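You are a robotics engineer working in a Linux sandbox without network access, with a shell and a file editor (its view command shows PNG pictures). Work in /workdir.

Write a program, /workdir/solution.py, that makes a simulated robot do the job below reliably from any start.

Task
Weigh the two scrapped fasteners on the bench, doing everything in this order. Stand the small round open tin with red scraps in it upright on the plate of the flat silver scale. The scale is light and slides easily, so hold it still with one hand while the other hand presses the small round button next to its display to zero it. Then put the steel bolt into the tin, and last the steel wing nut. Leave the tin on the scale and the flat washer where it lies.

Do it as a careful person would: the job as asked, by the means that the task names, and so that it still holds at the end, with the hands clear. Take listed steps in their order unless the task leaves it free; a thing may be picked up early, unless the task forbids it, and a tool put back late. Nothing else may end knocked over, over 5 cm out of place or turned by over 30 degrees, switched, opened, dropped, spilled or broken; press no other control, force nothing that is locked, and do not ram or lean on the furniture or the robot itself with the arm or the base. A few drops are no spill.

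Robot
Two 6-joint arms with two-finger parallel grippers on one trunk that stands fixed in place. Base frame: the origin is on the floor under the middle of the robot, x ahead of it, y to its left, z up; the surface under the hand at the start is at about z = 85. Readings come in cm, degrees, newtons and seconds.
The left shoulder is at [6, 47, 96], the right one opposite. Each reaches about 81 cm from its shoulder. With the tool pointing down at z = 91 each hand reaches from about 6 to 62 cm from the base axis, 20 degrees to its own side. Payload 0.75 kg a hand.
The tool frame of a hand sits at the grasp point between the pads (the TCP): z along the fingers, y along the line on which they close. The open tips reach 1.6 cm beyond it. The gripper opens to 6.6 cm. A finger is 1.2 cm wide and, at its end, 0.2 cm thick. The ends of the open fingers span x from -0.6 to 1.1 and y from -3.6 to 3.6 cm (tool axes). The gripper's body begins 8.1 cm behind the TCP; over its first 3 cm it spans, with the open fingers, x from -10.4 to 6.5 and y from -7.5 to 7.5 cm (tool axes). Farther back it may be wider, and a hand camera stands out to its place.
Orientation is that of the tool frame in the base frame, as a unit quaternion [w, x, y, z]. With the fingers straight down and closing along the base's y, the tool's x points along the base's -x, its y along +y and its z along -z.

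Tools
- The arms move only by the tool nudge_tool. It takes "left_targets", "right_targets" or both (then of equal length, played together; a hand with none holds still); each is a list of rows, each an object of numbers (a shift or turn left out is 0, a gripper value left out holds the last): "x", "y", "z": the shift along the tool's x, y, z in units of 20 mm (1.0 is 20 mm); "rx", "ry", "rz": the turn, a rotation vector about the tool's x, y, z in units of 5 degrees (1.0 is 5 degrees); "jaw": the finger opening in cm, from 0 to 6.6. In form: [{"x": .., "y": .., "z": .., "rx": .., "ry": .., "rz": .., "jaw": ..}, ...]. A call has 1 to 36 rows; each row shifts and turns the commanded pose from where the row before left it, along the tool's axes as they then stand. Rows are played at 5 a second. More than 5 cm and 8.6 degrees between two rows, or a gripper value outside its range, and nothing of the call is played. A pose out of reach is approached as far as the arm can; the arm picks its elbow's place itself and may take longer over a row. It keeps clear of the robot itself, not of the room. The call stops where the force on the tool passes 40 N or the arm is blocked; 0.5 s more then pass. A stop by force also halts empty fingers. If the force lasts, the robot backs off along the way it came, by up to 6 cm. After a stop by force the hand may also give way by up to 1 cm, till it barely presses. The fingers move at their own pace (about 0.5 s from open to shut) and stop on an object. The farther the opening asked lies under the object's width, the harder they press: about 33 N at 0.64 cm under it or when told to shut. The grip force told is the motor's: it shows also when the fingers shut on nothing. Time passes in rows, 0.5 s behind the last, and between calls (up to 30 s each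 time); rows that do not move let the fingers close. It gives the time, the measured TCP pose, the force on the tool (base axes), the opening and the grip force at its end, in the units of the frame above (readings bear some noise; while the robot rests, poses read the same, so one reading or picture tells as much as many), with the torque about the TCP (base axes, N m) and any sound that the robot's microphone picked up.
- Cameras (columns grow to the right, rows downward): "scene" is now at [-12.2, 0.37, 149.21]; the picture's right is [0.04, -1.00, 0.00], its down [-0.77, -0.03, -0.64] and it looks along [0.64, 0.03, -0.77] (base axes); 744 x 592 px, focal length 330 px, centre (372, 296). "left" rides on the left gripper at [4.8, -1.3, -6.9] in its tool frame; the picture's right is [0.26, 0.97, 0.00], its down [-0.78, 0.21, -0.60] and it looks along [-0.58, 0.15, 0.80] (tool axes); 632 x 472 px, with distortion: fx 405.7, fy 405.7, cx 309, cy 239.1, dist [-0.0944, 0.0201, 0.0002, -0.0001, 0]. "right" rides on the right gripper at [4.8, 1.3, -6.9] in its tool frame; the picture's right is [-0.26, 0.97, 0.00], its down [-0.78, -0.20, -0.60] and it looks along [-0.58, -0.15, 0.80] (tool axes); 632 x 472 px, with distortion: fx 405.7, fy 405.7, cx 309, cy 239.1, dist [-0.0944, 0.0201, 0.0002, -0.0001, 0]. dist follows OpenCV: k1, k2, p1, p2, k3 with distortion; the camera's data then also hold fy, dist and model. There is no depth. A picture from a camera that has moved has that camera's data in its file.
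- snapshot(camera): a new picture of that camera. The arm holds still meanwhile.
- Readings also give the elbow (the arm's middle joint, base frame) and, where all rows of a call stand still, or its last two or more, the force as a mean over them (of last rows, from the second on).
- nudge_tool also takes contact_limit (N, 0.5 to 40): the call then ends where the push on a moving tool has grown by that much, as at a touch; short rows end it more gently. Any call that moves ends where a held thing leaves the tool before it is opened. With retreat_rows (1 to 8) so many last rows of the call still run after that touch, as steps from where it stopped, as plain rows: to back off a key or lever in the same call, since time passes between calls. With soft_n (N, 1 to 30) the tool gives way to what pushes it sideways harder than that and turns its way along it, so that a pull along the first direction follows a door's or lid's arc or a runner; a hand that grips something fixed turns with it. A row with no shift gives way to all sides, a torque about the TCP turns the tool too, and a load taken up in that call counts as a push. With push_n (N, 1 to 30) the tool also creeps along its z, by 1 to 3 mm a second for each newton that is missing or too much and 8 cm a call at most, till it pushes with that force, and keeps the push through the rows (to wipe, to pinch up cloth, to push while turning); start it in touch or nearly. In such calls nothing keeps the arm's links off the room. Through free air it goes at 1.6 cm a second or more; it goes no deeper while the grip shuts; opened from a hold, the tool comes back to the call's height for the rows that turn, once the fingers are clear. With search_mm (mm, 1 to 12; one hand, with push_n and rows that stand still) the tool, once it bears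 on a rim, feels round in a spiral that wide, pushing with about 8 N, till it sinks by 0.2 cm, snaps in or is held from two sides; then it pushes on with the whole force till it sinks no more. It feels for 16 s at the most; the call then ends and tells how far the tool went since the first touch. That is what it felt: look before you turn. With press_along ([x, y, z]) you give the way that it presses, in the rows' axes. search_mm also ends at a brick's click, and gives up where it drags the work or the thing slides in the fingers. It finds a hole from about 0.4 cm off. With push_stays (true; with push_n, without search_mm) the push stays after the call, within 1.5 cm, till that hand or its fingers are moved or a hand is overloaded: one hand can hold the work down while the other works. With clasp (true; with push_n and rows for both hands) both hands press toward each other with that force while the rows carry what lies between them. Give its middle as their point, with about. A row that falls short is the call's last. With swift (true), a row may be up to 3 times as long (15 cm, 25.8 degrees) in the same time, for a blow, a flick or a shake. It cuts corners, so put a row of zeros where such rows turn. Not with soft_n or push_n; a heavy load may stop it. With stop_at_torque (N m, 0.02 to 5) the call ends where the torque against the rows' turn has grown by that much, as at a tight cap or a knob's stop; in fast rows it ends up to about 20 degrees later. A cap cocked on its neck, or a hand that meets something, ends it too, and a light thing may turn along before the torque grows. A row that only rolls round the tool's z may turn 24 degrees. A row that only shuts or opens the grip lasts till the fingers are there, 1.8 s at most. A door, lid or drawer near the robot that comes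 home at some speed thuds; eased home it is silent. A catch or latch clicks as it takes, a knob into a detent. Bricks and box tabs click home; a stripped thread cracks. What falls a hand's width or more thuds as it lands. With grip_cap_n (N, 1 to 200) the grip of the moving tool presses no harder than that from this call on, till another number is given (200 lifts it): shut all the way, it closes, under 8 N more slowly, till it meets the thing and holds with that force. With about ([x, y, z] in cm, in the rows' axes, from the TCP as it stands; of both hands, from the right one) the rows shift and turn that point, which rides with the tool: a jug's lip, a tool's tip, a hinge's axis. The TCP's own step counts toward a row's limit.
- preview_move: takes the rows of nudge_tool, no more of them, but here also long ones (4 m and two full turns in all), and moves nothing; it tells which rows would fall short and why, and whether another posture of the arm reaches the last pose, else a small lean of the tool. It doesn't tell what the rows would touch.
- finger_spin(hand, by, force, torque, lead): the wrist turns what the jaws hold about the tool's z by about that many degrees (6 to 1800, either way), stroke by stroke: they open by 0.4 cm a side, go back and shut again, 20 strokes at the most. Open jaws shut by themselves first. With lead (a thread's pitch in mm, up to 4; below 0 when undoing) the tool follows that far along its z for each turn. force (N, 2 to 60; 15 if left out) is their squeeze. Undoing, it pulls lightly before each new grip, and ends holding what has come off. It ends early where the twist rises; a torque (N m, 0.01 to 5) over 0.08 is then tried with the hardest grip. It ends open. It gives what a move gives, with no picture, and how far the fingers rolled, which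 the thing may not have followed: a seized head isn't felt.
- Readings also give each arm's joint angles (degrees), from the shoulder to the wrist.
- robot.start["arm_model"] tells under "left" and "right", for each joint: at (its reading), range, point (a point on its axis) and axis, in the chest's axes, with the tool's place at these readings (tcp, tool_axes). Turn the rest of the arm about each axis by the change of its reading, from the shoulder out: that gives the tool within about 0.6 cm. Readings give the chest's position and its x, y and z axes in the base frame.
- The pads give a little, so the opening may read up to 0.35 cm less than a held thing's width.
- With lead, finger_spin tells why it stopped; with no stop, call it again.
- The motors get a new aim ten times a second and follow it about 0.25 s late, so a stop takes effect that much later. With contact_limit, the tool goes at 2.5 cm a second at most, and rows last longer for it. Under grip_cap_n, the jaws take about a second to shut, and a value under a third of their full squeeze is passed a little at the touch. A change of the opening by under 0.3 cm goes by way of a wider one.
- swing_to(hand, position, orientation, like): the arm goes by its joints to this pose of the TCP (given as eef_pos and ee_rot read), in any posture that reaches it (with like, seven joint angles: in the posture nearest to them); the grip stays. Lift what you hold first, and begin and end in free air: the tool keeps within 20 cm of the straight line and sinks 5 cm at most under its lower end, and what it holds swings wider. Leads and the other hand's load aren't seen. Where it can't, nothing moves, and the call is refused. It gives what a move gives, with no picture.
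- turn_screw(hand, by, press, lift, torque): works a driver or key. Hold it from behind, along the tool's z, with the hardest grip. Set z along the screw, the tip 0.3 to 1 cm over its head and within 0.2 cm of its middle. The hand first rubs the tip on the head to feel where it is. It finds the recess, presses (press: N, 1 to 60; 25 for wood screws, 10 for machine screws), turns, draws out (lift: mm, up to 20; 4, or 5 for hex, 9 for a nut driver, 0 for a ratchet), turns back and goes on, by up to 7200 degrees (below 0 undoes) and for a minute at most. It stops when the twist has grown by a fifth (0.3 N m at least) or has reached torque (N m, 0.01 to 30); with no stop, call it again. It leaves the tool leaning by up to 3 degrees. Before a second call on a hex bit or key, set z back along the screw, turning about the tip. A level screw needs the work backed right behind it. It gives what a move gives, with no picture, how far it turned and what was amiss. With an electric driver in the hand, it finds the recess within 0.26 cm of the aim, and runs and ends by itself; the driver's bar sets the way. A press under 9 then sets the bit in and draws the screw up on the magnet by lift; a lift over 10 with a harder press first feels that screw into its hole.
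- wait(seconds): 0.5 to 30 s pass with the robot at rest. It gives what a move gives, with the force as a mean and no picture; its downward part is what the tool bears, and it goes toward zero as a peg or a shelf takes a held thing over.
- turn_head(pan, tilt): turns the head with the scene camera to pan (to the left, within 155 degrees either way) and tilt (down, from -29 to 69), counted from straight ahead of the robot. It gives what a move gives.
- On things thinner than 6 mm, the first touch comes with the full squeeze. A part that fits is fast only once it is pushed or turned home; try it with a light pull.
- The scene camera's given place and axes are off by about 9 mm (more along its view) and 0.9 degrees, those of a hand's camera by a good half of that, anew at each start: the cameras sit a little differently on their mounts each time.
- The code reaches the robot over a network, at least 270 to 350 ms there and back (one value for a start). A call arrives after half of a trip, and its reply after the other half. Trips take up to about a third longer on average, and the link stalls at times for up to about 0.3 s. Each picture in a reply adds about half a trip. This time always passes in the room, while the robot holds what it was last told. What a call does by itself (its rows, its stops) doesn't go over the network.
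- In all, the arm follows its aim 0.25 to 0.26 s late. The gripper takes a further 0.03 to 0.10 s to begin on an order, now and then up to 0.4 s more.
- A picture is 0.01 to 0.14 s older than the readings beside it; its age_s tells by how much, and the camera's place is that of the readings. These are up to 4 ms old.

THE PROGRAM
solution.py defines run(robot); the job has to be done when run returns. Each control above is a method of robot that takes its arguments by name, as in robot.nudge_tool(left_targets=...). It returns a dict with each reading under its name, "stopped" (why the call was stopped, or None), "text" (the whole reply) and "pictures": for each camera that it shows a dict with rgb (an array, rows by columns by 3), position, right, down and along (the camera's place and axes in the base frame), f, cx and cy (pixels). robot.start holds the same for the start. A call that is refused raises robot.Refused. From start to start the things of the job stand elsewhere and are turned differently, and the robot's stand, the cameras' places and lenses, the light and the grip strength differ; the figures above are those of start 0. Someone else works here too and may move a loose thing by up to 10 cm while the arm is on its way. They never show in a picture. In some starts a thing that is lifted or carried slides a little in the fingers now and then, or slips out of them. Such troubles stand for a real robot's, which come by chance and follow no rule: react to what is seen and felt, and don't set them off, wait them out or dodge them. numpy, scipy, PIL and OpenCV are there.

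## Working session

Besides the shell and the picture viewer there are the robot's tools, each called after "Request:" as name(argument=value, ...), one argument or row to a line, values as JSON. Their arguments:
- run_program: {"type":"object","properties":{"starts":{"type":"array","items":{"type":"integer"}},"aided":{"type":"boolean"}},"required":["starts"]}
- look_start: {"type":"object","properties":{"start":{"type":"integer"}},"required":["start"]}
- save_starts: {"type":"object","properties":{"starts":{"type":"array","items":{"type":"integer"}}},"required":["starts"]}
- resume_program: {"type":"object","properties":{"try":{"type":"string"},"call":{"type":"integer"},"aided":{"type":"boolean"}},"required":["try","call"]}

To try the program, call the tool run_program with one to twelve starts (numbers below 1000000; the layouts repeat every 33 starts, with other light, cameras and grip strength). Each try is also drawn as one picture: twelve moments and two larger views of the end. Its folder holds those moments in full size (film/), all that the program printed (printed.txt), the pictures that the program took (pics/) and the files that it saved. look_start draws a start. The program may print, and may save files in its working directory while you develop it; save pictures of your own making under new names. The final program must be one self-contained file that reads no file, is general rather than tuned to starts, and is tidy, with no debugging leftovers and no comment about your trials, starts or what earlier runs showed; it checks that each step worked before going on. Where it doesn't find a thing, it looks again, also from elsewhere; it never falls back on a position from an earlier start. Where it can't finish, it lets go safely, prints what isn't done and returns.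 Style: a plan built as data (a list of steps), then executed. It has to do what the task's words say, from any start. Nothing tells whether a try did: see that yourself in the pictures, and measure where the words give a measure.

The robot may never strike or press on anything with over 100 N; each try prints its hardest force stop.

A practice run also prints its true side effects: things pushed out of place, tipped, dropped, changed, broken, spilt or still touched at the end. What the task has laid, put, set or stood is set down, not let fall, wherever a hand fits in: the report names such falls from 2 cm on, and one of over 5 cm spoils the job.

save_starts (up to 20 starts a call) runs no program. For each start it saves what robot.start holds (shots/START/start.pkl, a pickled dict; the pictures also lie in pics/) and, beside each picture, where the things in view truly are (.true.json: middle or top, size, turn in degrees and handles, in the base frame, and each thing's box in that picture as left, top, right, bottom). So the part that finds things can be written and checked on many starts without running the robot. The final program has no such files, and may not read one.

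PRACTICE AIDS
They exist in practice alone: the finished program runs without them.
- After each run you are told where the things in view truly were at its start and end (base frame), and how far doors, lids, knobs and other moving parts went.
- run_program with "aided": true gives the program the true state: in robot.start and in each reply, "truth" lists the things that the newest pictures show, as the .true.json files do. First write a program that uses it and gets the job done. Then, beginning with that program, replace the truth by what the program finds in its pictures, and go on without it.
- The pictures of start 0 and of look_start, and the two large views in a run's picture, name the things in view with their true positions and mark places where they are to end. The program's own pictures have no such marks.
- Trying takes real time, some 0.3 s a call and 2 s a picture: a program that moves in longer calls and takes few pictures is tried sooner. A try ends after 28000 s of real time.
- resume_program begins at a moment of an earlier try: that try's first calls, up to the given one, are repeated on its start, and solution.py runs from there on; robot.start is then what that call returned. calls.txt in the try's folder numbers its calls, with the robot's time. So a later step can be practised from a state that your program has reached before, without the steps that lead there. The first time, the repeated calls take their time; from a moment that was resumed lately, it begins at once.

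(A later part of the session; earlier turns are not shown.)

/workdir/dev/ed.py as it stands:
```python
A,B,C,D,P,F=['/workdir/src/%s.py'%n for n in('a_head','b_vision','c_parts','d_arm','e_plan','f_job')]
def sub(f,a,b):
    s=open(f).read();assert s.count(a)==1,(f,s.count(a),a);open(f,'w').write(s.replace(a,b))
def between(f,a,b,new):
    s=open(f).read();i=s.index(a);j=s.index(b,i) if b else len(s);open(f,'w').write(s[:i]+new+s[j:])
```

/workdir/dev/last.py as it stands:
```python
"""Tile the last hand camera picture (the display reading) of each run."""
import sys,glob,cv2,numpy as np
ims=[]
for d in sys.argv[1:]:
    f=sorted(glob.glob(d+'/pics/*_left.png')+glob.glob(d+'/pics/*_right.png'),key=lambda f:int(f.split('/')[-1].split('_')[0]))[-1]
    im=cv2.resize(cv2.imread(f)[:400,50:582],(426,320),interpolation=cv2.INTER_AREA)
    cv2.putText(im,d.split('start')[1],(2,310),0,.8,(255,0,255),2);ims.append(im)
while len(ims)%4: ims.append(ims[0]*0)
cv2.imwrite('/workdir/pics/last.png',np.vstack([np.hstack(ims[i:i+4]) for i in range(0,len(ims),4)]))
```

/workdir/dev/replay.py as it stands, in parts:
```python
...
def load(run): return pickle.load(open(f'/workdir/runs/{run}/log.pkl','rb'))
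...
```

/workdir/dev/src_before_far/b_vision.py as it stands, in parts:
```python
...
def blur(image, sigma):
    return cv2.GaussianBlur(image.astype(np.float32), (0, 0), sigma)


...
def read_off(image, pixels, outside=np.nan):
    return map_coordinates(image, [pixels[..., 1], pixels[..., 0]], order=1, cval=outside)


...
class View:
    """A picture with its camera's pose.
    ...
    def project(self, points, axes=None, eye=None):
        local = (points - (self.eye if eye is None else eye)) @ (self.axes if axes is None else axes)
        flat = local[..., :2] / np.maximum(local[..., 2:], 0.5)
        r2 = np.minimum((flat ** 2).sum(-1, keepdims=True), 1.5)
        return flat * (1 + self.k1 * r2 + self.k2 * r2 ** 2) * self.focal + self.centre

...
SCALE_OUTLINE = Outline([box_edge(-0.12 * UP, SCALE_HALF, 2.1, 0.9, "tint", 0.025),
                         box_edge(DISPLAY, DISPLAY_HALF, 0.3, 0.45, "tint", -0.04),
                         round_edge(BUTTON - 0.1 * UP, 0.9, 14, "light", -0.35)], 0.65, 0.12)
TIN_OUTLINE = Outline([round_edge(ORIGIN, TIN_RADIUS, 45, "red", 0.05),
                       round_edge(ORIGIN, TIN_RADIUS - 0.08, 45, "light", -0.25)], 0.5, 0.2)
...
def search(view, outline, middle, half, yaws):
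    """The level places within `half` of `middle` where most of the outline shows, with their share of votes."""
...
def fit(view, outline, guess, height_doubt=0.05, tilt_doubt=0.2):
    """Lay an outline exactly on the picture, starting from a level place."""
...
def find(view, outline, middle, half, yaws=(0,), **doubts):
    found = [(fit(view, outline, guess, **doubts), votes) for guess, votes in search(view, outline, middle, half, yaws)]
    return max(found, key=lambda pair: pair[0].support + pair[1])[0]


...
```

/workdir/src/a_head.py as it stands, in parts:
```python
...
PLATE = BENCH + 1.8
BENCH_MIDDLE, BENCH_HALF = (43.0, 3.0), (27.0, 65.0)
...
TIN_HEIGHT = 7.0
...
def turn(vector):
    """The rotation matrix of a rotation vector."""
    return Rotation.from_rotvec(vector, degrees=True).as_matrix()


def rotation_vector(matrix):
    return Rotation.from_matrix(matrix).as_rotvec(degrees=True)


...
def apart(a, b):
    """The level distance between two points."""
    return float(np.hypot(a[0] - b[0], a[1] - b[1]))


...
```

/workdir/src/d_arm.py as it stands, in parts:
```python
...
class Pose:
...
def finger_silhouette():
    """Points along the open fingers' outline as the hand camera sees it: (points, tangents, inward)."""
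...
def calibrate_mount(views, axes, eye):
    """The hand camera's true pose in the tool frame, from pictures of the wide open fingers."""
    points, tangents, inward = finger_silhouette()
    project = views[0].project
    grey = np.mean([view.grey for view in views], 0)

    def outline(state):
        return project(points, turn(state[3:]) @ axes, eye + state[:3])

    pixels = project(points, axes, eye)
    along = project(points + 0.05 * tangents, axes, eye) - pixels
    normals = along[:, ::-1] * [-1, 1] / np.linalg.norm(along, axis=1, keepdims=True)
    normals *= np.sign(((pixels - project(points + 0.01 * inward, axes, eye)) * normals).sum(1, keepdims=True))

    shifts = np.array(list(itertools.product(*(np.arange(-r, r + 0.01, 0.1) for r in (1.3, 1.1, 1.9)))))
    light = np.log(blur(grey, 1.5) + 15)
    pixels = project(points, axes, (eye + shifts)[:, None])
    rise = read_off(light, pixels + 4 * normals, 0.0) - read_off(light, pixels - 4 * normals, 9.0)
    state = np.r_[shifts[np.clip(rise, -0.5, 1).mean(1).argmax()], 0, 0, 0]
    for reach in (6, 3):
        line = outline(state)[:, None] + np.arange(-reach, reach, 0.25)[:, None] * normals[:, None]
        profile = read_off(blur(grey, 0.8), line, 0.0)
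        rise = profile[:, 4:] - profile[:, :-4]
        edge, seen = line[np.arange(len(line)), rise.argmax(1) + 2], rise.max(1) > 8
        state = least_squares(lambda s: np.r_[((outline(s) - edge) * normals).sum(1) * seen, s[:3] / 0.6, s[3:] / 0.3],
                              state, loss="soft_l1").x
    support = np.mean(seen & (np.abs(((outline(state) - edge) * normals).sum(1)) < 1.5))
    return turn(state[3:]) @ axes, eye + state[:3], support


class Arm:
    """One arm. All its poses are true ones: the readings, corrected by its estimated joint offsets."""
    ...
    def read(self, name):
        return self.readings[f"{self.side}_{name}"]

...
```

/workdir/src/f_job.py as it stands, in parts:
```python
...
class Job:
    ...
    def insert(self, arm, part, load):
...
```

Request:
run_program(
  starts=[1000,1001,1002,1003,1004,1005,1006,1007,1008,1009,1010],
)

```text
start 1000: the program ran to its end; ended at 264 s after 150 calls; force stops 0; side effects: none; picture: runs/034_start1000/film.png
truly, at the start (base frame, cm): scrap tin middle [29.4, 21.3, 88.5], turned -39.0 degrees; check scale pan top [36.7, -5.1, 86.8], turned -75.0 degrees; check scale middle [35.0, -5.6, 85.9], turned -75.0 degrees; check scale tare button middle [28.1, -13.2, 86.9], slid to -0.0 (shut 0.0, open 0.2); bolt middle [33.1, -35.1, 85.9], turned -168.0 degrees; wing nut middle [48.5, -20.0, 86.0], turned -138.0 degrees; washer middle [27.0, 12.1, 85.1], turned -90.0 degrees; used post cap middle [27.7, 20.1, 86.0], turned -39.0 degrees; used post cap middle [29.4, 21.3, 86.0], turned -39.0 degrees; used post cap middle [31.1, 22.5, 86.0], turned -39.0 degrees; right bench drawer middle [37.9, 5.0, 71.9], slid to 0.0 (shut 0.0, open 38.0)
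truly, at the end (base frame, cm): scrap tin middle [36.2, -3.8, 90.3], turned -76.0 degrees; check scale middle [35.0, -5.6, 85.9], turned -75.0 degrees; check scale tare button middle [28.2, -13.2, 86.9], slid to -0.0 (shut 0.0, open 0.2); bolt middle [36.9, -3.5, 88.9], turned -122.0 degrees; wing nut middle [35.9, -1.5, 88.3], turned 37.0 degrees; dark tray middle [61.5, 48.0, 87.5], turned -88.0 degrees
truly, parts that move: check scale tare button slides from 0 (shut) to 2 (open) mm: -0 at the start, -0 to 1.7 on the way, -0 at the end; right bench drawer slides from 0 (shut) to 380 (open) mm: 0 at the start, 0 to 0 on the way, 0 at the end; lane dial turns from -135 (shut) to 135 (open) degrees: -135 at the start, -135 to -135 on the way, -135 at the end; direction dial turns from -40 (shut) to 40 (open) degrees: 40 at the start, 40 to 40 on the way, 40 at the end; START key slides from 0 (shut) to 5 (open) mm: -0 at the start, -0 to -0 on the way, -0 at the end; STOP key slides from 0 (shut) to 5 (open) mm: -0 at the start, -0 to -0 on the way, -0 at the end; clamp dial turns from -40 (shut) to 40 (open) degrees: -40 at the start, -40 to -40 on the way, -40 at the end; power switch of the date coder turns from 8 (shut) to -8 (open) degrees: 8 at the start, 8 to 8 on the way, 8 at the end
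Done: stand the tin on the scale
Done: hold the scale and zero it
Done: put the bolt into the tin
Done: put the wing nut into the tin
Done: leave the tin on the scale with the hands clear

start 1001: the program ran to its end; ended at 78 s after 43 calls; force stops 0; side effects: none; picture: runs/034_start1001/film.png
truly, at the start (base frame, cm): scrap tin middle [33.4, 56.5, 88.5], turned 75.0 degrees; check scale pan top [36.1, 17.5, 86.8], turned -96.0 degrees; check scale middle [34.3, 17.7, 85.9], turned -96.0 degrees; check scale tare button middle [25.1, 13.2, 86.9], slid to -0.0 (shut 0.0, open 0.2); bolt middle [44.0, -9.4, 85.9], turned -32.0 degrees; wing nut middle [56.1, 3.5, 86.0], turned 130.0 degrees; washer middle [27.0, 37.0, 85.1], turned -90.0 degrees; used post cap middle [35.2, 55.4, 86.0], turned 75.0 degrees; used post cap middle [33.4, 56.5, 86.0], turned 75.0 degrees; used post cap middle [31.6, 57.6, 86.0], turned 75.0 degrees
truly, at the end (base frame, cm): scrap tin middle [33.4, 56.5, 88.5], turned 75.0 degrees; check scale pan top [36.1, 17.5, 86.8], turned -96.0 degrees; check scale middle [34.3, 17.7, 85.9], turned -96.0 degrees; check scale tare button middle [25.1, 13.2, 86.9], slid to -0.0 (shut 0.0, open 0.2); bolt middle [44.0, -9.4, 85.9], turned -32.0 degrees; wing nut middle [56.1, 3.5, 86.0], turned 130.0 degrees; washer middle [27.0, 37.0, 85.1], turned -90.0 degrees; dark tray middle [61.5, 53.0, 87.5], turned -88.0 degrees
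truly, parts that move: check scale tare button slides from 0 (shut) to 2 (open) mm: -0 at the start, -0 to -0 on the way, -0 at the end; right bench drawer slides from 0 (shut) to 380 (open) mm: 0 at the start, 0 to 0 on the way, 0 at the end
Trying to stand the tin on the scale: the left camera doesn't find the scale
Trying to stand the tin on the scale: the left camera doesn't find the scale
Trying to stand the tin on the scale: the left camera doesn't find the scale
Trying to stand the tin on the scale: the left camera doesn't find the scale
Trying to stand the tin on the scale: the left camera doesn't find the scale
Not done: stand the tin on the scale; hold the scale and zero it; put the bolt into the tin; put the wing nut into the tin; leave the tin on the scale with the hands clear

start 1002: the program ran to its end; ended at 317 s after 169 calls; force stops 1, the hardest at 40 N; side effects: none; picture: runs/034_start1002/film.png
truly, at the start (base frame, cm): scrap tin middle [36.7, 41.6, 88.5], turned -8.0 degrees; check scale pan top [55.2, 12.7, 86.8], turned -88.0 degrees; check scale middle [53.4, 12.6, 85.9], turned -88.0 degrees; check scale tare button middle [45.0, 6.8, 86.9], slid to -0.0 (shut 0.0, open 0.2); bolt middle [26.1, -9.1, 85.9], turned -73.0 degrees; wing nut middle [36.9, 7.3, 86.0], turned 143.0 degrees; washer middle [27.0, 35.3, 85.1], turned -90.0 degrees; used post cap middle [35.8, 39.7, 86.0], turned -8.0 degrees; used post cap middle [36.7, 41.6, 86.0], turned -8.0 degrees; used post cap middle [37.6, 43.5, 86.0], turned -8.0 degrees
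truly, at the end (base frame, cm): scrap tin middle [53.4, 11.5, 90.3], turned -29.0 degrees; check scale pan top [55.2, 12.7, 86.8], turned -88.0 degrees; check scale middle [53.4, 12.6, 85.9], turned -88.0 degrees; check scale tare button middle [45.0, 6.7, 86.9], slid to -0.0 (shut 0.0, open 0.2); bolt middle [53.7, 11.9, 89.0], turned -36.0 degrees; wing nut middle [53.0, 9.8, 88.4], turned 145.0 degrees; washer middle [27.0, 35.3, 85.1], turned -90.0 degrees; dark tray middle [61.5, 48.0, 87.5], turned -88.0 degrees
truly, parts that move: check scale tare button slides from 0 (shut) to 2 (open) mm: -0 at the start, -0 to 2 on the way, -0 at the end; right bench drawer slides from 0 (shut) to 380 (open) mm: 0 at the start, 0 to 0 on the way, 0 at the end; power switch of the date coder turns from 8 (shut) to -8 (open) degrees: 8 at the start, 8 to 8 on the way, 8 at the end; lane dial turns from -135 (shut) to 135 (open) degrees: -135 at the start, -135 to -135 on the way, -135 at the end; lever of the date coder turns from 90 (shut) to 0 (open) degrees: 90 at the start, 90 to 90 on the way, 90 at the end; TEST key slides from 0 (shut) to 5 (open) mm: -0 at the start, -0 to -0 on the way, -0 at the end
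Done: stand the tin on the scale
Done: hold the scale and zero it
Done: put the bolt into the tin
Done: put the wing nut into the tin
Done: leave the tin on the scale with the hands clear

start 1003: the program ran to its end; ended at 282 s after 152 calls; force stops 0; side effects: none; picture: runs/034_start1003/film.png
truly, at the start (base frame, cm): scrap tin middle [28.4, 37.1, 88.5], turned 174.0 degrees; check scale pan top [38.6, 2.3, 86.8], turned -80.0 degrees; check scale middle [36.8, 2.0, 85.9], turned -80.0 degrees; check scale tare button middle [29.3, -4.9, 86.9], slid to -0.0 (shut 0.0, open 0.2); bolt middle [22.9, -16.9, 85.9], turned -30.0 degrees; wing nut middle [50.8, -21.9, 86.0], turned 14.0 degrees; washer middle [27.0, 20.7, 85.1], turned -90.0 degrees; used post cap middle [28.4, 37.1, 86.0], turned 174.0 degrees; used post cap middle [29.2, 39.0, 86.0], turned 174.0 degrees; right bench drawer middle [37.9, 10.0, 71.9], slid to 0.0 (shut 0.0, open 38.0)
truly, at the end (base frame, cm): scrap tin middle [37.9, 1.1, 90.3], turned 178.0 degrees; check scale middle [36.8, 2.0, 85.9], turned -80.0 degrees; check scale tare button middle [29.3, -4.9, 86.9], slid to -0.0 (shut 0.0, open 0.2); bolt middle [37.9, 1.4, 88.9], turned -108.0 degrees; washer middle [27.0, 20.7, 85.1], turned -90.0 degrees; dark tray middle [61.5, 53.0, 87.5], turned -88.0 degrees
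truly, parts that move: check scale tare button slides from 0 (shut) to 2 (open) mm: -0 at the start, -0 to 2 on the way, -0 at the end; right bench drawer slides from 0 (shut) to 380 (open) mm: 0 at the start, 0 to 0 on the way, 0 at the end; lane dial turns from -135 (shut) to 135 (open) degrees: -135 at the start, -135 to -135 on the way, -135 at the end; direction dial turns from -40 (shut) to 40 (open) degrees: 40 at the start, 40 to 40 on the way, 40 at the end; START key slides from 0 (shut) to 5 (open) mm: -0 at the start, -0 to -0 on the way, -0 at the end; STOP key slides from 0 (shut) to 5 (open) mm: -0 at the start, -0 to -0 on the way, -0 at the end; main switch of the conveyor turns from -40 (shut) to 40 (open) degrees: -40 at the start, -40 to -40 on the way, -40 at the end; clamp dial turns from -40 (shut) to 40 (open) degrees: -40 at the start, -40 to -40 on the way, -40 at the end
Done: stand the tin on the scale
Done: hold the scale and zero it
Done: put the bolt into the tin
Done: put the wing nut into the tin
Done: leave the tin on the scale with the hands clear

start 1004: the program ran to its end; ended at 290 s after 169 calls; force stops 0; side effects: none; picture: runs/034_start1004/film.png
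truly, at the start (base frame, cm): scrap tin middle [37.3, 19.5, 88.5], turned 86.0 degrees; check scale pan top [44.8, 4.7, 86.8], turned -90.0 degrees; check scale middle [43.0, 4.7, 85.9], turned -90.0 degrees; check scale tare button middle [34.4, -0.8, 86.9], slid to -0.0 (shut 0.0, open 0.2); bolt middle [22.7, -6.5, 85.9], turned -167.0 degrees; wing nut middle [45.3, -12.4, 86.0], turned 14.0 degrees; used post cap middle [35.3, 20.2, 86.0], turned 86.0 degrees; used post cap middle [37.3, 19.5, 86.0], turned 86.0 degrees; used post cap middle [39.3, 18.8, 86.0], turned 86.0 degrees; washer middle [27.0, 23.7, 85.1], turned -90.0 degrees; right bench drawer middle [37.9, 5.0, 71.9], slid to 0.0 (shut 0.0, open 38.0)
truly, at the end (base frame, cm): scrap tin middle [43.8, 2.5, 90.3], turned 67.0 degrees; check scale middle [43.0, 4.7, 85.9], turned -90.0 degrees; check scale tare button middle [34.4, -0.8, 86.9], slid to -0.0 (shut 0.0, open 0.2); bolt middle [43.9, 2.2, 89.2], turned 133.0 degrees; washer middle [27.0, 23.7, 85.1], turned -90.0 degrees; dark tray middle [61.5, 48.0, 87.5], turned -89.0 degrees
truly, parts that move: check scale tare button slides from 0 (shut) to 2 (open) mm: -0 at the start, -0 to 1.5 on the way, -0 at the end; right bench drawer slides from 0 (shut) to 380 (open) mm: 0 at the start, 0 to 0 on the way, 0 at the end; power switch of the date coder turns from 8 (shut) to -8 (open) degrees: 8 at the start, 8 to 8 on the way, 8 at the end; lane dial turns from -135 (shut) to 135 (open) degrees: -135 at the start, -135 to -135 on the way, -135 at the end; direction dial turns from -40 (shut) to 40 (open) degrees: 40 at the start, 40 to 40 on the way, 40 at the end
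Done: stand the tin on the scale
Done: hold the scale and zero it
Done: put the bolt into the tin
Done: put the wing nut into the tin
Done: leave the tin on the scale with the hands clear

start 1005: the program ran to its end; ended at 296 s after 158 calls; force stops 0; side effects: none; picture: runs/034_start1005/film.png
truly, at the start (base frame, cm): scrap tin middle [44.2, 22.2, 88.5], turned 97.0 degrees; check scale pan top [53.2, -0.7, 86.8], turned -78.0 degrees; check scale middle [51.4, -1.1, 85.9], turned -78.0 degrees; check scale tare button middle [44.2, -8.3, 86.9], slid to -0.0 (shut 0.0, open 0.2); bolt middle [35.2, -31.5, 85.9], turned -177.0 degrees; wing nut middle [62.9, -15.6, 86.0], turned 123.0 degrees; washer middle [35.9, 20.0, 85.1], turned -90.0 degrees; used post cap middle [44.2, 22.2, 86.0], turned 97.0 degrees; used post cap middle [46.3, 21.9, 86.0], turned 97.0 degrees; right bench drawer middle [42.9, 5.0, 71.9], slid to 0.0 (shut 0.0, open 38.0)
truly, at the end (base frame, cm): scrap tin middle [50.6, -1.9, 90.3], turned 81.0 degrees; check scale middle [51.4, -1.1, 85.9], turned -78.0 degrees; check scale tare button middle [44.2, -8.3, 86.9], slid to -0.0 (shut 0.0, open 0.2); wing nut middle [50.6, -1.4, 89.4], turned -143.0 degrees; washer middle [35.9, 20.0, 85.1], turned -90.0 degrees
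truly, parts that move: check scale tare button slides from 0 (shut) to 2 (open) mm: -0 at the start, -0 to 2 on the way, -0 at the end; right bench drawer slides from 0 (shut) to 380 (open) mm: 0 at the start, 0 to 0 on the way, 0 at the end; lane dial turns from -135 (shut) to 135 (open) degrees: -135 at the start, -135 to -135 on the way, -135 at the end; power switch of the date coder turns from 8 (shut) to -8 (open) degrees: 8 at the start, 8 to 8 on the way, 8 at the end; direction dial turns from -40 (shut) to 40 (open) degrees: 40 at the start, 40 to 40 on the way, 40 at the end; START key slides from 0 (shut) to 5 (open) mm: -0 at the start, -0 to -0 on the way, -0 at the end; clamp dial turns from -40 (shut) to 40 (open) degrees: -40 at the start, -40 to -40 on the way, -40 at the end; main switch of the conveyor turns from -40 (shut) to 40 (open) degrees: -40 at the start, -40 to -40 on the way, -40 at the end
Done: stand the tin on the scale
Done: hold the scale and zero it
Done: put the bolt into the tin
Done: put the wing nut into the tin
Done: leave the tin on the scale with the hands clear

start 1006: the program ran to its end; ended at 390 s after 216 calls; force stops 1, the hardest at 40 N; side effects: none; picture: runs/034_start1006/film.png
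truly, at the start (base frame, cm): scrap tin middle [35.8, 54.6, 88.5], turned -45.0 degrees; check scale pan top [51.8, 7.1, 86.8], turned -96.0 degrees; check scale middle [50.0, 7.3, 85.9], turned -96.0 degrees; check scale tare button middle [40.9, 2.7, 86.9], slid to -0.0 (shut 0.0, open 0.2); bolt middle [25.0, 3.1, 85.9], turned -117.0 degrees; wing nut middle [40.0, -9.6, 86.0], turned 119.0 degrees; washer middle [27.0, 35.5, 85.1], turned -90.0 degrees; used post cap middle [34.0, 53.6, 86.0], turned -45.0 degrees; used post cap middle [35.8, 54.6, 86.0], turned -45.0 degrees; used post cap middle [37.6, 55.6, 86.0], turned -45.0 degrees; dark tray middle [61.5, 53.0, 87.5], turned -88.0 degrees
truly, at the end (base frame, cm): scrap tin middle [51.0, 5.6, 90.3], turned -48.0 degrees; check scale middle [50.0, 7.3, 85.9], turned -96.0 degrees; check scale tare button middle [40.9, 2.6, 86.9], slid to -0.0 (shut 0.0, open 0.2); bolt middle [50.7, 6.0, 89.0], turned -45.0 degrees; wing nut middle [51.8, 4.8, 90.3], turned 137.0 degrees; washer middle [27.0, 35.5, 85.1], turned -90.0 degrees; dark tray middle [61.5, 53.0, 87.5], turned -88.0 degrees
truly, parts that move: check scale tare button slides from 0 (shut) to 2 (open) mm: -0 at the start, -0 to 2 on the way, -0 at the end; right bench drawer slides from 0 (shut) to 380 (open) mm: 0 at the start, 0 to 0 on the way, 0 at the end; power switch of the date coder turns from 8 (shut) to -8 (open) degrees: 8 at the start, 8 to 8 on the way, 8 at the end; lane dial turns from -135 (shut) to 135 (open) degrees: -135 at the start, -135 to -135 on the way, -135 at the end; lever of the date coder turns from 90 (shut) to 0 (open) degrees: 90 at the start, 90 to 90 on the way, 90 at the end
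Done: stand the tin on the scale
Done: hold the scale and zero it
Done: put the bolt into the tin
Trying to put the wing nut into the tin: the wing nut isn't where it was seen
Done: put the wing nut into the tin
Done: leave the tin on the scale with the hands clear

start 1007: the program ran to its end; ended at 295 s after 167 calls; force stops 8, the hardest at 40 N; side effects: none; picture: runs/034_start1007/film.png
truly, at the start (base frame, cm): scrap tin middle [24.3, 23.2, 88.5], turned -176.0 degrees; check scale pan top [56.1, 0.4, 86.8], turned -98.0 degrees; check scale middle [54.3, 0.6, 85.9], turned -98.0 degrees; check scale tare button middle [45.0, -3.7, 86.9], slid to -0.0 (shut 0.0, open 0.2); bolt middle [27.7, -35.0, 85.9], turned 61.0 degrees; wing nut middle [38.1, -18.0, 86.0], turned 7.0 degrees; washer middle [27.0, 11.7, 85.1], turned -90.0 degrees; used post cap middle [23.8, 21.2, 86.0], turned -176.0 degrees; used post cap middle [24.3, 23.2, 86.0], turned -176.0 degrees; used post cap middle [24.8, 25.2, 86.0], turned -176.0 degrees; right bench drawer middle [37.9, 5.0, 71.9], slid to 0.0 (shut 0.0, open 38.0)
truly, at the end (base frame, cm): scrap tin middle [54.4, 1.1, 90.3], turned -178.0 degrees; check scale middle [54.3, 0.6, 85.9], turned -98.0 degrees; check scale tare button middle [45.1, -3.7, 86.9], slid to -0.0 (shut 0.0, open 0.2); dark tray middle [61.5, 48.0, 87.5], turned -88.0 degrees
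truly, parts that move: check scale tare button slides from 0 (shut) to 2 (open) mm: -0 at the start, -0 to 2 on the way, -0 at the end; right bench drawer slides from 0 (shut) to 380 (open) mm: 0 at the start, 0 to 0 on the way, 0 at the end; power switch of the date coder turns from 8 (shut) to -8 (open) degrees: 8 at the start, 8 to 8 on the way, 8 at the end; lane dial turns from -135 (shut) to 135 (open) degrees: -135 at the start, -135 to -135 on the way, -135 at the end; direction dial turns from -40 (shut) to 40 (open) degrees: 40 at the start, 40 to 40 on the way, 40 at the end; lever of the date coder turns from 90 (shut) to 0 (open) degrees: 90 at the start, 90 to 90 on the way, 90 at the end; clamp dial turns from -40 (shut) to 40 (open) degrees: -40 at the start, -40 to -40 on the way, -40 at the end
Done: stand the tin on the scale
Done: hold the scale and zero it
Done: put the bolt into the tin
Done: put the wing nut into the tin
Done: leave the tin on the scale with the hands clear

start 1008: the program ran to its end; ended at 262 s after 150 calls; force stops 0; side effects: none; picture: runs/034_start1008/film.png
truly, at the start (base frame, cm): scrap tin middle [31.0, 31.7, 88.5], turned -175.0 degrees; check scale pan top [34.6, -6.2, 86.8], turned -84.0 degrees; check scale middle [32.8, -6.4, 85.9], turned -84.0 degrees; check scale tare button middle [24.8, -12.7, 86.9], slid to -0.0 (shut 0.0, open 0.2); bolt middle [35.0, -29.8, 85.9], turned 99.0 degrees; wing nut middle [41.2, -32.1, 86.0], turned -31.0 degrees; washer middle [27.0, 17.0, 85.1], turned -90.0 degrees; used post cap middle [31.0, 31.7, 86.0], turned -175.0 degrees; used post cap middle [31.4, 33.7, 86.0], turned -175.0 degrees; right bench drawer middle [37.9, 10.0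, 71.9], slid to 0.0 (shut 0.0, open 38.0)
truly, at the end (base frame, cm): scrap tin middle [33.7, -5.4, 90.3], turned 154.0 degrees; check scale middle [32.8, -6.4, 85.9], turned -84.0 degrees; check scale tare button middle [24.8, -12.8, 86.9], slid to -0.0 (shut 0.0, open 0.2); bolt middle [33.6, -6.3, 89.1], turned 54.0 degrees; washer middle [27.0, 17.0, 85.1], turned -90.0 degrees; dark tray middle [61.5, 53.0, 87.5], turned -88.0 degrees
truly, parts that move: check scale tare button slides from 0 (shut) to 2 (open) mm: -0 at the start, -0 to 1.7 on the way, -0 at the end; right bench drawer slides from 0 (shut) to 380 (open) mm: 0 at the start, 0 to 0 on the way, 0 at the end; direction dial turns from -40 (shut) to 40 (open) degrees: 40 at the start, 40 to 40 on the way, 40 at the end; START key slides from 0 (shut) to 5 (open) mm: -0 at the start, -0 to -0 on the way, -0 at the end; STOP key slides from 0 (shut) to 5 (open) mm: -0 at the start, -0 to -0 on the way, -0 at the end; lane dial turns from -135 (shut) to 135 (open) degrees: -135 at the start, -135 to -135 on the way, -135 at the end
Done: stand the tin on the scale
Done: hold the scale and zero it
Done: put the bolt into the tin
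Done: put the wing nut into the tin
Done: leave the tin on the scale with the hands clear

start 1009: the program ran to its end; ended at 273 s after 158 calls; force stops 0; side effects: none; picture: runs/034_start1009/film.png
truly, at the start (base frame, cm): scrap tin middle [25.5, 16.4, 88.5], turned -38.0 degrees; check scale pan top [51.3, -3.5, 86.8], turned -71.0 degrees; check scale middle [49.6, -4.1, 85.9], turned -71.0 degrees; bolt middle [46.4, -35.2, 85.9], turned -158.0 degrees; wing nut middle [35.6, -29.4, 86.0], turned -177.0 degrees; washer middle [27.0, 8.3, 85.1], turned -90.0 degrees; used post cap middle [23.8, 15.2, 86.0], turned -38.0 degrees; used post cap middle [25.5, 16.4, 86.0], turned -38.0 degrees; used post cap middle [27.2, 17.6, 86.0], turned -38.0 degrees; right bench drawer middle [37.9, 5.0, 71.9], slid to 0.0 (shut 0.0, open 38.0)
truly, at the end (base frame, cm): scrap tin middle [50.1, -2.7, 90.3], turned -43.0 degrees; check scale middle [49.6, -4.1, 85.9], turned -71.0 degrees; check scale tare button middle [43.2, -12.1, 86.9], slid to -0.0 (shut 0.0, open 0.2); bolt middle [50.4, -3.6, 88.9], turned -141.0 degrees; dark tray middle [61.5, 48.0, 87.5], turned -88.0 degrees
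truly, parts that move: right bench drawer slides from 0 (shut) to 380 (open) mm: 0 at the start, 0 to 0 on the way, 0 at the end; check scale tare button slides from 0 (shut) to 2 (open) mm: -0 at the start, -0 to 2 on the way, -0 at the end; lane dial turns from -135 (shut) to 135 (open) degrees: -135 at the start, -135 to -135 on the way, -135 at the end; power switch of the date coder turns from 8 (shut) to -8 (open) degrees: 8 at the start, 8 to 8 on the way, 8 at the end; direction dial turns from -40 (shut) to 40 (open) degrees: 40 at the start, 40 to 40 on the way, 40 at the end; START key slides from 0 (shut) to 5 (open) mm: -0 at the start, -0 to -0 on the way, -0 at the end; STOP key slides from 0 (shut) to 5 (open) mm: -0 at the start, -0 to -0 on the way, -0 at the end; main switch of the conveyor turns from -40 (shut) to 40 (open) degrees: -40 at the start, -40 to -40 on the way, -40 at the end
Done: stand the tin on the scale
Done: hold the scale and zero it
Done: put the bolt into the tin
Done: put the wing nut into the tin
Done: leave the tin on the scale with the hands clear

start 1010: the program ran to its end; ended at 418 s after 227 calls; force stops 0; side effects: none; picture: runs/034_start1010/film.png
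truly, at the start (base frame, cm): scrap tin middle [24.8, 53.3, 88.5], turned -32.0 degrees; check scale pan top [39.1, 15.2, 86.8], turned -102.0 degrees; check scale middle [37.3, 15.6, 85.9], turned -102.0 degrees; check scale tare button middle [27.7, 12.1, 86.9], slid to -0.0 (shut 0.0, open 0.2); bolt middle [41.3, -7.0, 85.9], turned -172.0 degrees; wing nut middle [50.8, 0.2, 86.0], turned -141.0 degrees; washer middle [27.0, 37.4, 85.1], turned -90.0 degrees; used post cap middle [23.2, 51.9, 86.0], turned -32.0 degrees; used post cap middle [24.8, 53.3, 86.0], turned -32.0 degrees; used post cap middle [26.4, 54.7, 86.0], turned -32.0 degrees; STOP key middle [80.0, -45.0, 93.1], slid to -0.0 (shut 0.0, open 0.5); START key middle [80.0, -38.5, 93.1], slid to -0.0 (shut 0.0, open 0.5)
truly, at the end (base frame, cm): scrap tin middle [38.0, 13.8, 90.3], turned 24.0 degrees; check scale middle [37.3, 15.6, 85.9], turned -102.0 degrees; check scale tare button middle [27.7, 12.0, 86.9], slid to -0.0 (shut 0.0, open 0.2); bolt middle [37.7, 14.6, 89.0], turned -42.0 degrees; washer middle [27.0, 37.4, 85.1], turned -90.0 degrees; used post cap middle [38.3, 16.2, 87.8], turned 30.0 degrees; dark tray middle [61.5, 53.0, 87.5], turned -88.0 degrees; used post cap middle [38.2, 13.7, 87.8], turned 24.0 degrees
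truly, parts that move: check scale tare button slides from 0 (shut) to 2 (open) mm: -0 at the start, -0 to 2 on the way, -0 at the end; STOP key slides from 0 (shut) to 5 (open) mm: -0 at the start, -0 to -0 on the way, -0 at the end; START key slides from 0 (shut) to 5 (open) mm: -0 at the start, -0 to -0 on the way, -0 at the end; right bench drawer slides from 0 (shut) to 380 (open) mm: 0 at the start, 0 to 0 on the way, 0 at the end; lane dial turns from -135 (shut) to 135 (open) degrees: -135 at the start, -135 to -135 on the way, -135 at the end; direction dial turns from -40 (shut) to 40 (open) degrees: 40 at the start, 40 to 40 on the way, 40 at the end; power switch of the date coder turns from 8 (shut) to -8 (open) degrees: 8 at the start, 8 to 8 on the way, 8 at the end; clamp dial turns from -40 (shut) to 40 (open) degrees: -40 at the start, -40 to -40 on the way, -40 at the end
Done: stand the tin on the scale
Done: hold the scale and zero it
Done: put the bolt into the tin
Done: put the wing nut into the tin
Done: leave the tin on the scale with the hands clear
```

```bash
cd /workdir && python dev/last.py runs/034_*; ls runs/034_start1001/pics | head -12
```

```text
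000_left.json
000_left.png
000_right.json
000_right.png
000_scene.json
000_scene.png
005_scene.json
005_scene.png
007_left.json
007_left.png
010_left.json
010_left.png
```

View /workdir/pics/last.png

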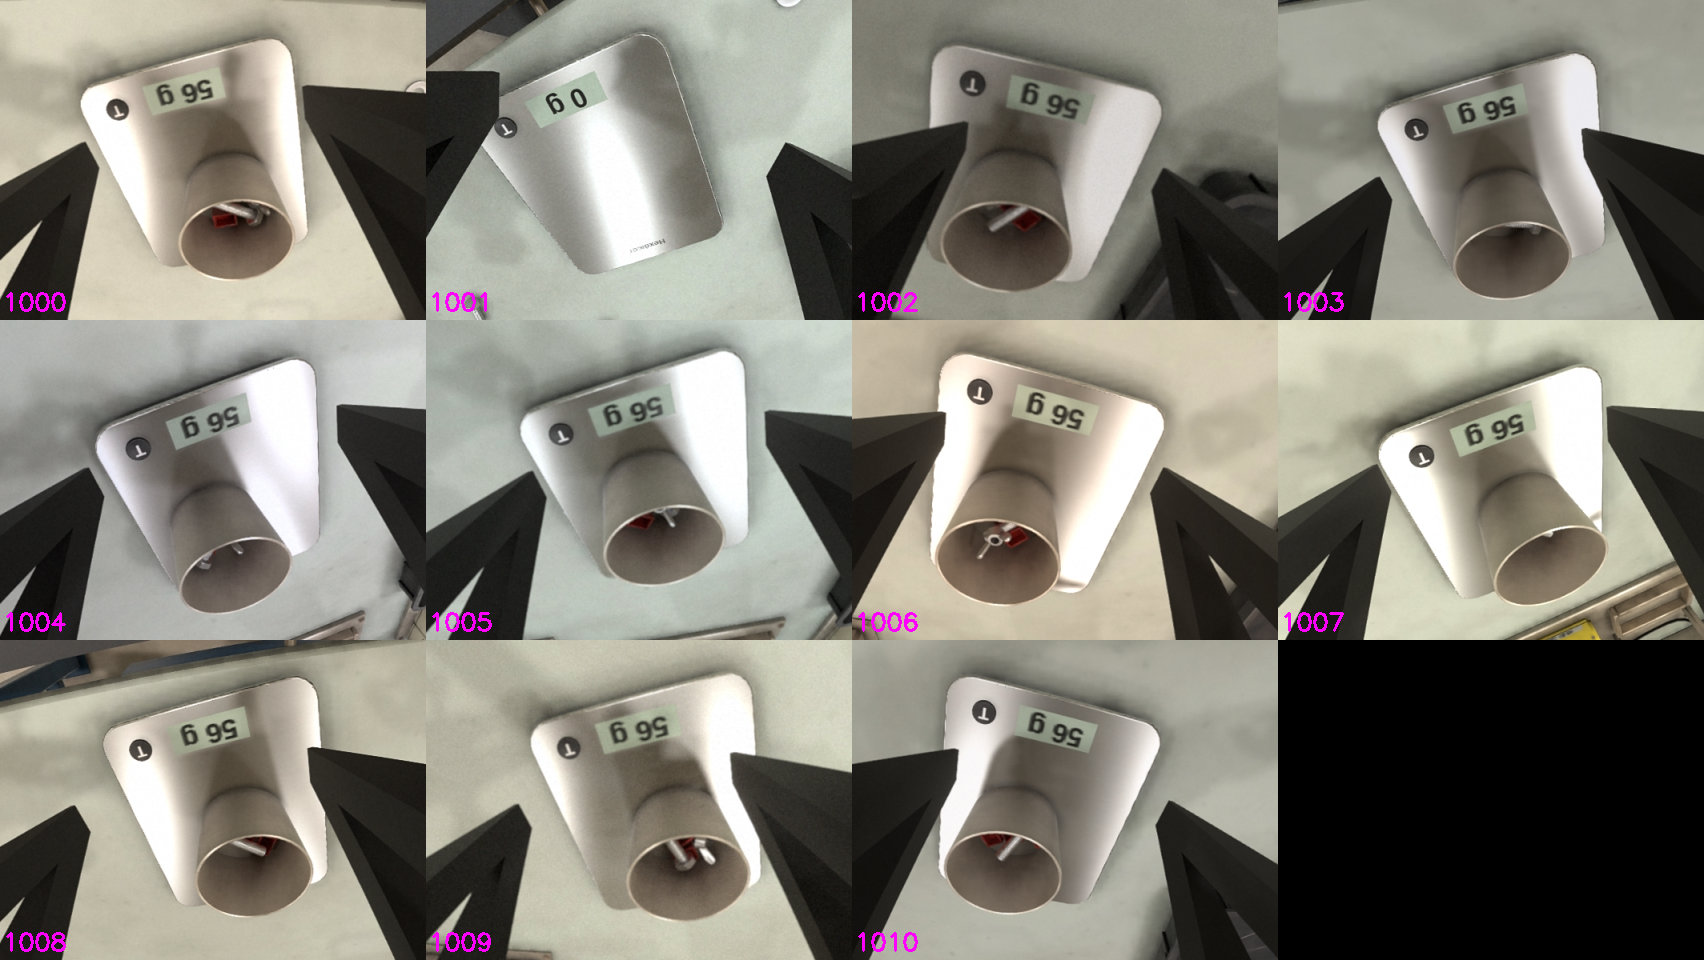

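```bash
cd /workdir && cat runs/034_start1001/pics/007_left.json | head -c 600; echo; ls shots | wc -l
```

```text
{"position": [17.67, 20.39, 110.38], "right": [-0.122, 0.9924, 0.0147], "down": [0.7904, 0.0883, 0.6061], "along": [0.6002, 0.0856, -0.7953], "f": 405.7, "cx": 309.0, "cy": 239.1, "fy": 405.7, "dist": [-0.0944, 0.0201, 0.0002, -0.0001, 0], "model": "radial", "age_s": 0.043}
33
```

Request:
save_starts(
  starts=[1001],
)

```text
shots/1001: start.pkl, pics/000_scene.true.json, pics/000_right.true.json, pics/000_left.true.json
```

```bash
cd /workdir && cat > dev/t_mount.py <<'E'
import sys,json;sys.path.insert(0,'/workdir/dev')
from replay import *
def pic(f):
    p=json.load(open(f[:-4]+'.json'));p['rgb']=cv2.imread(f)[...,::-1].copy();return p
st=pickle.load(open('shots/1001/start.pkl','rb'))
arm=Arm(None,dict(st),'left')
V=[arm.finger_views[0]];ims=[]
for f in sorted(glob.glob('runs/034_start1001/pics/*_left.png'))[1:7]:
    p=pic(f);V.append(View(p))
    ax,eye,sup=calibrate_mount(V,*arm.told_mount)
    print(f[-12:],'%.2f'%sup,eye-arm.told_mount[1],rotation_vector(ax@arm.told_mount[0].T))
    im=np.ascontiguousarray(p['rgb'][...,::-1]);pts=list(finger_silhouette())[0]
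    for q in V[0].project(pts,ax,eye): cv2.circle(im,tuple(int(x) for x in q),2,(0,255,0),-1)
    for q in V[0].project(pts,*arm.told_mount): cv2.circle(im,tuple(int(x) for x in q),2,(0,0,255),-1)
    ims.append(im)
cv2.imwrite('pics/tin.png',np.hstack([ims[0],ims[2]]))
E
python dev/t_mount.py
```

```text
007_left.png 0.47 [-1.56  0.1   2.06] [-0.33 -0.53 -0.82]
010_left.png 0.51 [-1.42 -0.18  0.97] [-0.21  0.22 -0.26]
012_left.png 0.54 [-1.41 -0.18  0.96] [-0.18  0.19 -0.25]
017_left.png 0.51 [-1.42 -0.07  1.15] [-0.25  0.06  0.08]
020_left.png 0.51 [-1.42 -0.07  1.16] [-0.25  0.06  0.09]
022_left.png 0.53 [-1.41 -0.18  0.96] [-0.18  0.2  -0.26]
```

View /workdir/pics/tin.png

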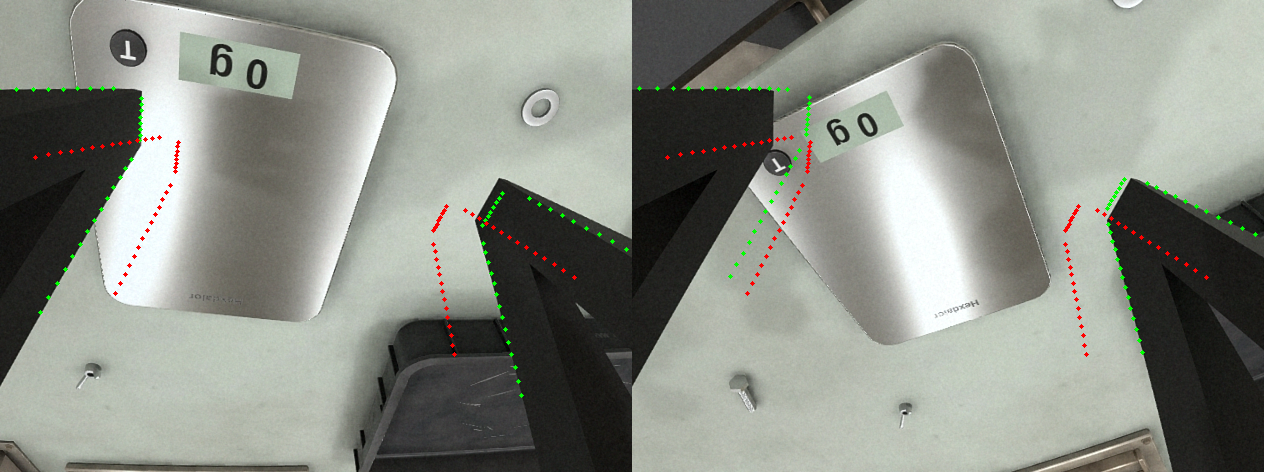

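```bash
cd /workdir && python - <<'E'
import sys;sys.path.insert(0,'dev')
from ed import *
between(D,"    shifts = np.array(list(itertools.product(*(np.arange(-r","    for reach in (6, 3):",'''    shift = np.zeros(3)
    for step, counts, width in ((0.2, (10, 10, 22), 7), (0.07, (5, 5, 8), 4)):
        shifts = shift + step * np.array(list(itertools.product(*(range(-n, n + 1) for n in counts)))) @ axes.T
        light = np.log(blur(grey, 0.4 * width) + 15)
        pixels = project(points, axes, (eye + shifts)[:, None])
        rise = read_off(light, pixels + width * normals) - read_off(light, pixels - width * normals)
        shift = shifts[np.nan_to_num(np.clip(rise, -0.5, 1)).mean(1).argmax()]
    state = np.r_[shift, 0, 0, 0]
''')
E
cat > dev/t_mount2.py <<'E'
import sys,json,os;sys.path.insert(0,'/workdir/dev')
from replay import *
from multiprocessing import Pool
O={}
for f in sorted(glob.glob('/workdir/dev/src_before_far/[a-f]_*.py')): exec(open(f).read(),O)
def pic(f):
    p=json.load(open(f[:-4]+'.json'));p['rgb']=cv2.imread(f)[...,::-1].copy();return p
st=pickle.load(open('shots/1001/start.pkl','rb'))
told={s:Arm(None,dict(st),s).told_mount for s in('left','right')}
def one(d):
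    out=[]
    for s in told:
        fs=sorted(glob.glob(d+'/pics/*_%s.png'%s))[:2]
        if len(fs)<2: continue
        V=[View(pic(f)) for f in fs]
        ax,eye,sup=calibrate_mount(V,*told[s]);a0,e0,s0=O['calibrate_mount'](V,*told[s])
        out.append((d.split('/')[-1],s,sup,s0,(eye-told[s][1])@told[s][0],np.linalg.norm(eye-e0),rotation_vector(ax@told[s][0].T)))
    return out
if __name__=='__main__':
    ds={d.split('start')[1]:d for d in sorted(glob.glob('runs/0[1-9]*_start*'))}
    R=sum(Pool(2).map(one,list(ds.values()),1),[]);pickle.dump(R,open('dev/mounts.pkl','wb'))
    E=np.array([r[4] for r in R]);print(len(R),'sd',E.std(0),'min',E.min(0),'max',E.max(0),'rot sd',np.array([r[6] for r in R]).std(0))
    for r in sorted(R,key=lambda r:min(r[2],r[3]))[:12]: print(r[:2],'new %.2f old %.2f'%r[2:4],r[4],'diff %.2f'%r[5])
    print('diff',np.percentile([r[5] for r in R],[50,90,99]))
E
export OMP_NUM_THREADS=1 OPENBLAS_NUM_THREADS=1; time timeout 570 python dev/t_mount2.py; python dev/t_mount.py
```

```text
194 sd [0.29 0.31 0.63] min [-0.83 -1.   -1.15] max [0.77 0.82 2.37] rot sd [0.23 0.23 0.27]
('034_start1001', 'left') new 0.83 old 0.47 [-0.14  0.23  2.37] diff 0.34
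('034_start1002', 'left') new 0.68 old 0.69 [-0.09 -0.07 -1.04] diff 0.00
('027_start276', 'left') new 0.72 old 0.72 [ 0.22  0.48 -0.67] diff 0.01
('033_start342', 'left') new 0.81 old 0.81 [ 0.38 -0.08 -0.5 ] diff 0.00
('026_start257', 'left') new 0.90 old 0.90 [0.28 0.49 1.16] diff 0.00
('029_start288', 'left') new 0.90 old 0.90 [-0.2  -0.35  0.22] diff 0.00
('010_start124', 'left') new 0.92 old 0.92 [-0.44  0.1   1.67] diff 0.00
('010_start78', 'left') new 0.92 old 0.92 [ 0.19  0.33 -1.11] diff 0.02
('034_start1002', 'right') new 0.92 old 0.92 [ 0.21  0.11 -1.12] diff 0.00
('034_start1006', 'right') new 0.92 old 0.92 [ 0.09 -0.23  1.8 ] diff 0.00
('020_start242', 'right') new 0.93 old 0.94 [-0.35  0.13  1.25] diff 0.00
('013_start171', 'left') new 0.94 old 0.94 [0.63 0.13 0.99] diff 0.00
diff [0.   0.01 0.02]
007_left.png 0.83 [-1.58  0.27  1.77] [-0.23  0.    0.6 ]
010_left.png 0.88 [-1.58  0.27  1.77] [-0.22  0.01  0.61]
012_left.png 0.86 [-1.58  0.28  1.76] [-0.2   0.02  0.62]
017_left.png 0.88 [-1.58  0.27  1.77] [-0.22  0.    0.6 ]
020_left.png 0.88 [-1.58  0.27  1.77] [-0.22  0.    0.6 ]
022_left.png 0.86 [-1.58  0.28  1.76] [-0.2   0.01  0.62]
real	0m39.998s
user	1m12.605s
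sys	0m4.989s
```

```bash
cd /workdir && python - <<'E'
import sys;sys.path.insert(0,'dev')
from ed import *
sub(D,'''    support = np.mean(seen & (np.abs(((outline(state) - edge) * normals).sum(1)) < 1.5))
    return turn(state[3:]) @ axes, eye + state[:3], support
''','''    found = seen & (np.abs(((outline(state) - edge) * normals).sum(1)) < 1.5)
    in_view = np.isfinite(read_off(grey, outline(state)))
    return turn(state[3:]) @ axes, eye + state[:3], found.sum() / max(in_view.sum(), 0.6 * len(points))
''')
E
cat > dev/t_scene6.py <<'E'
import sys,json,os;sys.path.insert(0,'/workdir/dev')
from replay import *
from multiprocessing import Pool
def pic(f):
    p=json.load(open(f[:-4]+'.json'));p['rgb']=cv2.imread(f)[...,::-1].copy();return p
def one(d):
    fs=sorted(glob.glob(d+'/pics/*_scene.png'));out=[]
    for f in (fs[1],fs[-1]):
        p=pic(f);row=[]
        for e in (0,-3,3):
            q=dict(p);q['position']=np.array(p['position'])+e*np.array(p['along']);v=View(q)
            s=find(v,SCALE_OUTLINE,(*BENCH_MIDDLE,PLATE),BENCH_HALF,range(-90,91,6),**KW)
            t=find(v,TIN_OUTLINE,(*BENCH_MIDDLE,PLATE+TIN_HEIGHT),BENCH_HALF,height_doubt=3.0)
            if e==0: s0,t0=s,t;h=fit(v,SCALE_OUTLINE,s.place,5.0).place[2]-PLATE
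            row.append((s.support,t.support,apart(s.place,s0.place),apart(t.place,t0.place),abs(s.place[3]-s0.place[3])))
        out.append((d.split('start')[1],h,row))
    return out
KW={}
if __name__=='__main__':
    R=sum(Pool(2).map(one,sys.argv[1:],1),[]);A=np.array([r[2] for r in R])
    print('height',np.array([r[1] for r in R[::2]]))
    for i,e in enumerate((0,-3,3)): print(e,'scale sup',np.percentile(A[:,i,0],[0,10,50]),'tin sup',np.percentile(A[:,i,1],[0,10,50]),'shift max',A[:,i,2:].max(0))
E
export OMP_NUM_THREADS=1 OPENBLAS_NUM_THREADS=1; time timeout 570 python dev/t_scene6.py runs/034_* runs/033_* runs/029_*
```

```text
height [ 0.73  3.67  0.8   0.88  1.27 -1.12 -0.56  1.54  0.59 -1.65  1.62  1.14 -1.2  -0.79  1.09  0.47  1.77  3.11 -0.62  0.    1.62 -0.56  0.7  -2.71 -0.6   0.37  0.24]
0 scale sup [0.61 0.65 0.81] tin sup [0.69 0.81 0.93] shift max [0. 0. 0.]
-3 scale sup [0.48 0.54 0.68] tin sup [0.62 0.86 0.93] shift max [0.9  2.59 2.92]
3 scale sup [0.53 0.62 0.73] tin sup [0.63 0.78 0.91] shift max [ 1.01 38.58  2.26]
real	0m43.725s
user	1m23.248s
sys	0m0.226s
```

```bash
cd /workdir && cat > dev/t_scene7.py <<'E'
import sys,json,os;sys.path.insert(0,'/workdir/dev')
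from replay import *
from multiprocessing import Pool
def pic(f):
    p=json.load(open(f[:-4]+'.json'));p['rgb']=cv2.imread(f)[...,::-1].copy();return p
def one(d):
    fs=sorted(glob.glob(d+'/pics/*_scene.png'));out=[]
    for n,f in enumerate((fs[1],fs[-1])):
        v=View(pic(f))
        s=find(v,SCALE_OUTLINE,(*BENCH_MIDDLE,PLATE),BENCH_HALF,range(-90,91,6));h=fit(v,SCALE_OUTLINE,s.place,5.0)
        C=[(fit(v,TIN_OUTLINE,g,height_doubt=3.0),vo) for g,vo in search(v,TIN_OUTLINE,(*BENCH_MIDDLE,PLATE+TIN_HEIGHT),BENCH_HALF,(0,))]
        b=max(C,key=lambda c:c[0].support+c[1]);o=[c for c in C if apart(c[0].place,b[0].place)>4]
        o=max(o,key=lambda c:c[0].support+c[1]) if o else None
        out.append((d.split('start')[1],n,h.place[2]-PLATE,s.support,h.support,b[0].support,b[1],o and o[0].support or 0,o and o[1] or 0,b[0].place[:2],o and o[0].place[:2]))
    return out
if __name__=='__main__':
    ds={d.split('start')[1]:d for d in sorted(glob.glob('runs/0[1-9]*_start*'))}
    R=sum(Pool(2).map(one,list(ds.values()),1),[])
    H=np.array([r[2] for r in R[::2]]);print(len(H),'h sd',H.std(),H.min(),H.max(),'repeat',np.std([a[2]-b[2] for a,b in zip(R[::2],R[1::2])]))
    print('scale sup',np.percentile([r[3] for r in R],[0,5,50]),'free',np.percentile([r[4] for r in R],[0,5,50]))
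    for r in sorted(R,key=lambda r:r[5]+r[6]-r[7]-r[8])[:10]: print(r[:2],'h%.1f sup %.2f/%.2f tin %.2f+%.2f other %.2f+%.2f'%r[2:9],r[9],r[10])
E
export OMP_NUM_THREADS=1 OPENBLAS_NUM_THREADS=1; time timeout 570 python dev/t_scene7.py
```

```text
99 h sd 1.2639899778580683 -2.7107015314091143 3.671096646141308 repeat 0.34960605038907483
scale sup [0.53 0.64 0.81] free [0.65 0.7  0.87]
('268', 0) h-0.7 sup 0.97/0.95 tin 0.87+0.22 other 0.69+0.36 [42.29 38.27] [38.06 34.93]
('233', 1) h1.5 sup 0.80/0.88 tin 0.57+0.16 other 0.46+0.19 [ 65.99 -51.76] [37.4  23.21]
('202', 0) h-1.4 sup 0.89/0.98 tin 0.79+0.21 other 0.58+0.34 [41.88 37.63] [38.21 34.77]
('334', 0) h-1.5 sup 0.88/0.98 tin 0.91+0.20 other 0.66+0.35 [41.84 39.09] [36.78 35.1 ]
('230', 1) h0.8 sup 0.86/0.87 tin 0.58+0.24 other 0.51+0.19 [36.91 18.9 ] [24.89 23.12]
('193', 1) h0.7 sup 0.80/0.82 tin 0.68+0.16 other 0.49+0.22 [ 61.94 -60.37] [29.51 32.54]
('228', 0) h-2.0 sup 0.78/0.95 tin 0.64+0.31 other 0.57+0.23 [38.29 45.74] [ 45.84 -52.43]
('195', 0) h0.6 sup 0.98/0.97 tin 0.76+0.24 other 0.57+0.26 [44.93 48.97] [40.73 45.13]
('270', 1) h-0.0 sup 0.76/0.75 tin 0.81+0.29 other 0.63+0.21 [57.   -7.89] [ 57.3 -48.8]
('294', 0) h-2.7 sup 0.65/0.93 tin 0.69+0.36 other 0.52+0.21 [38.82 43.81] [ 33.72 -53.26]
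real	1m0.435s
user	1m58.082s
sys	0m0.758s
```

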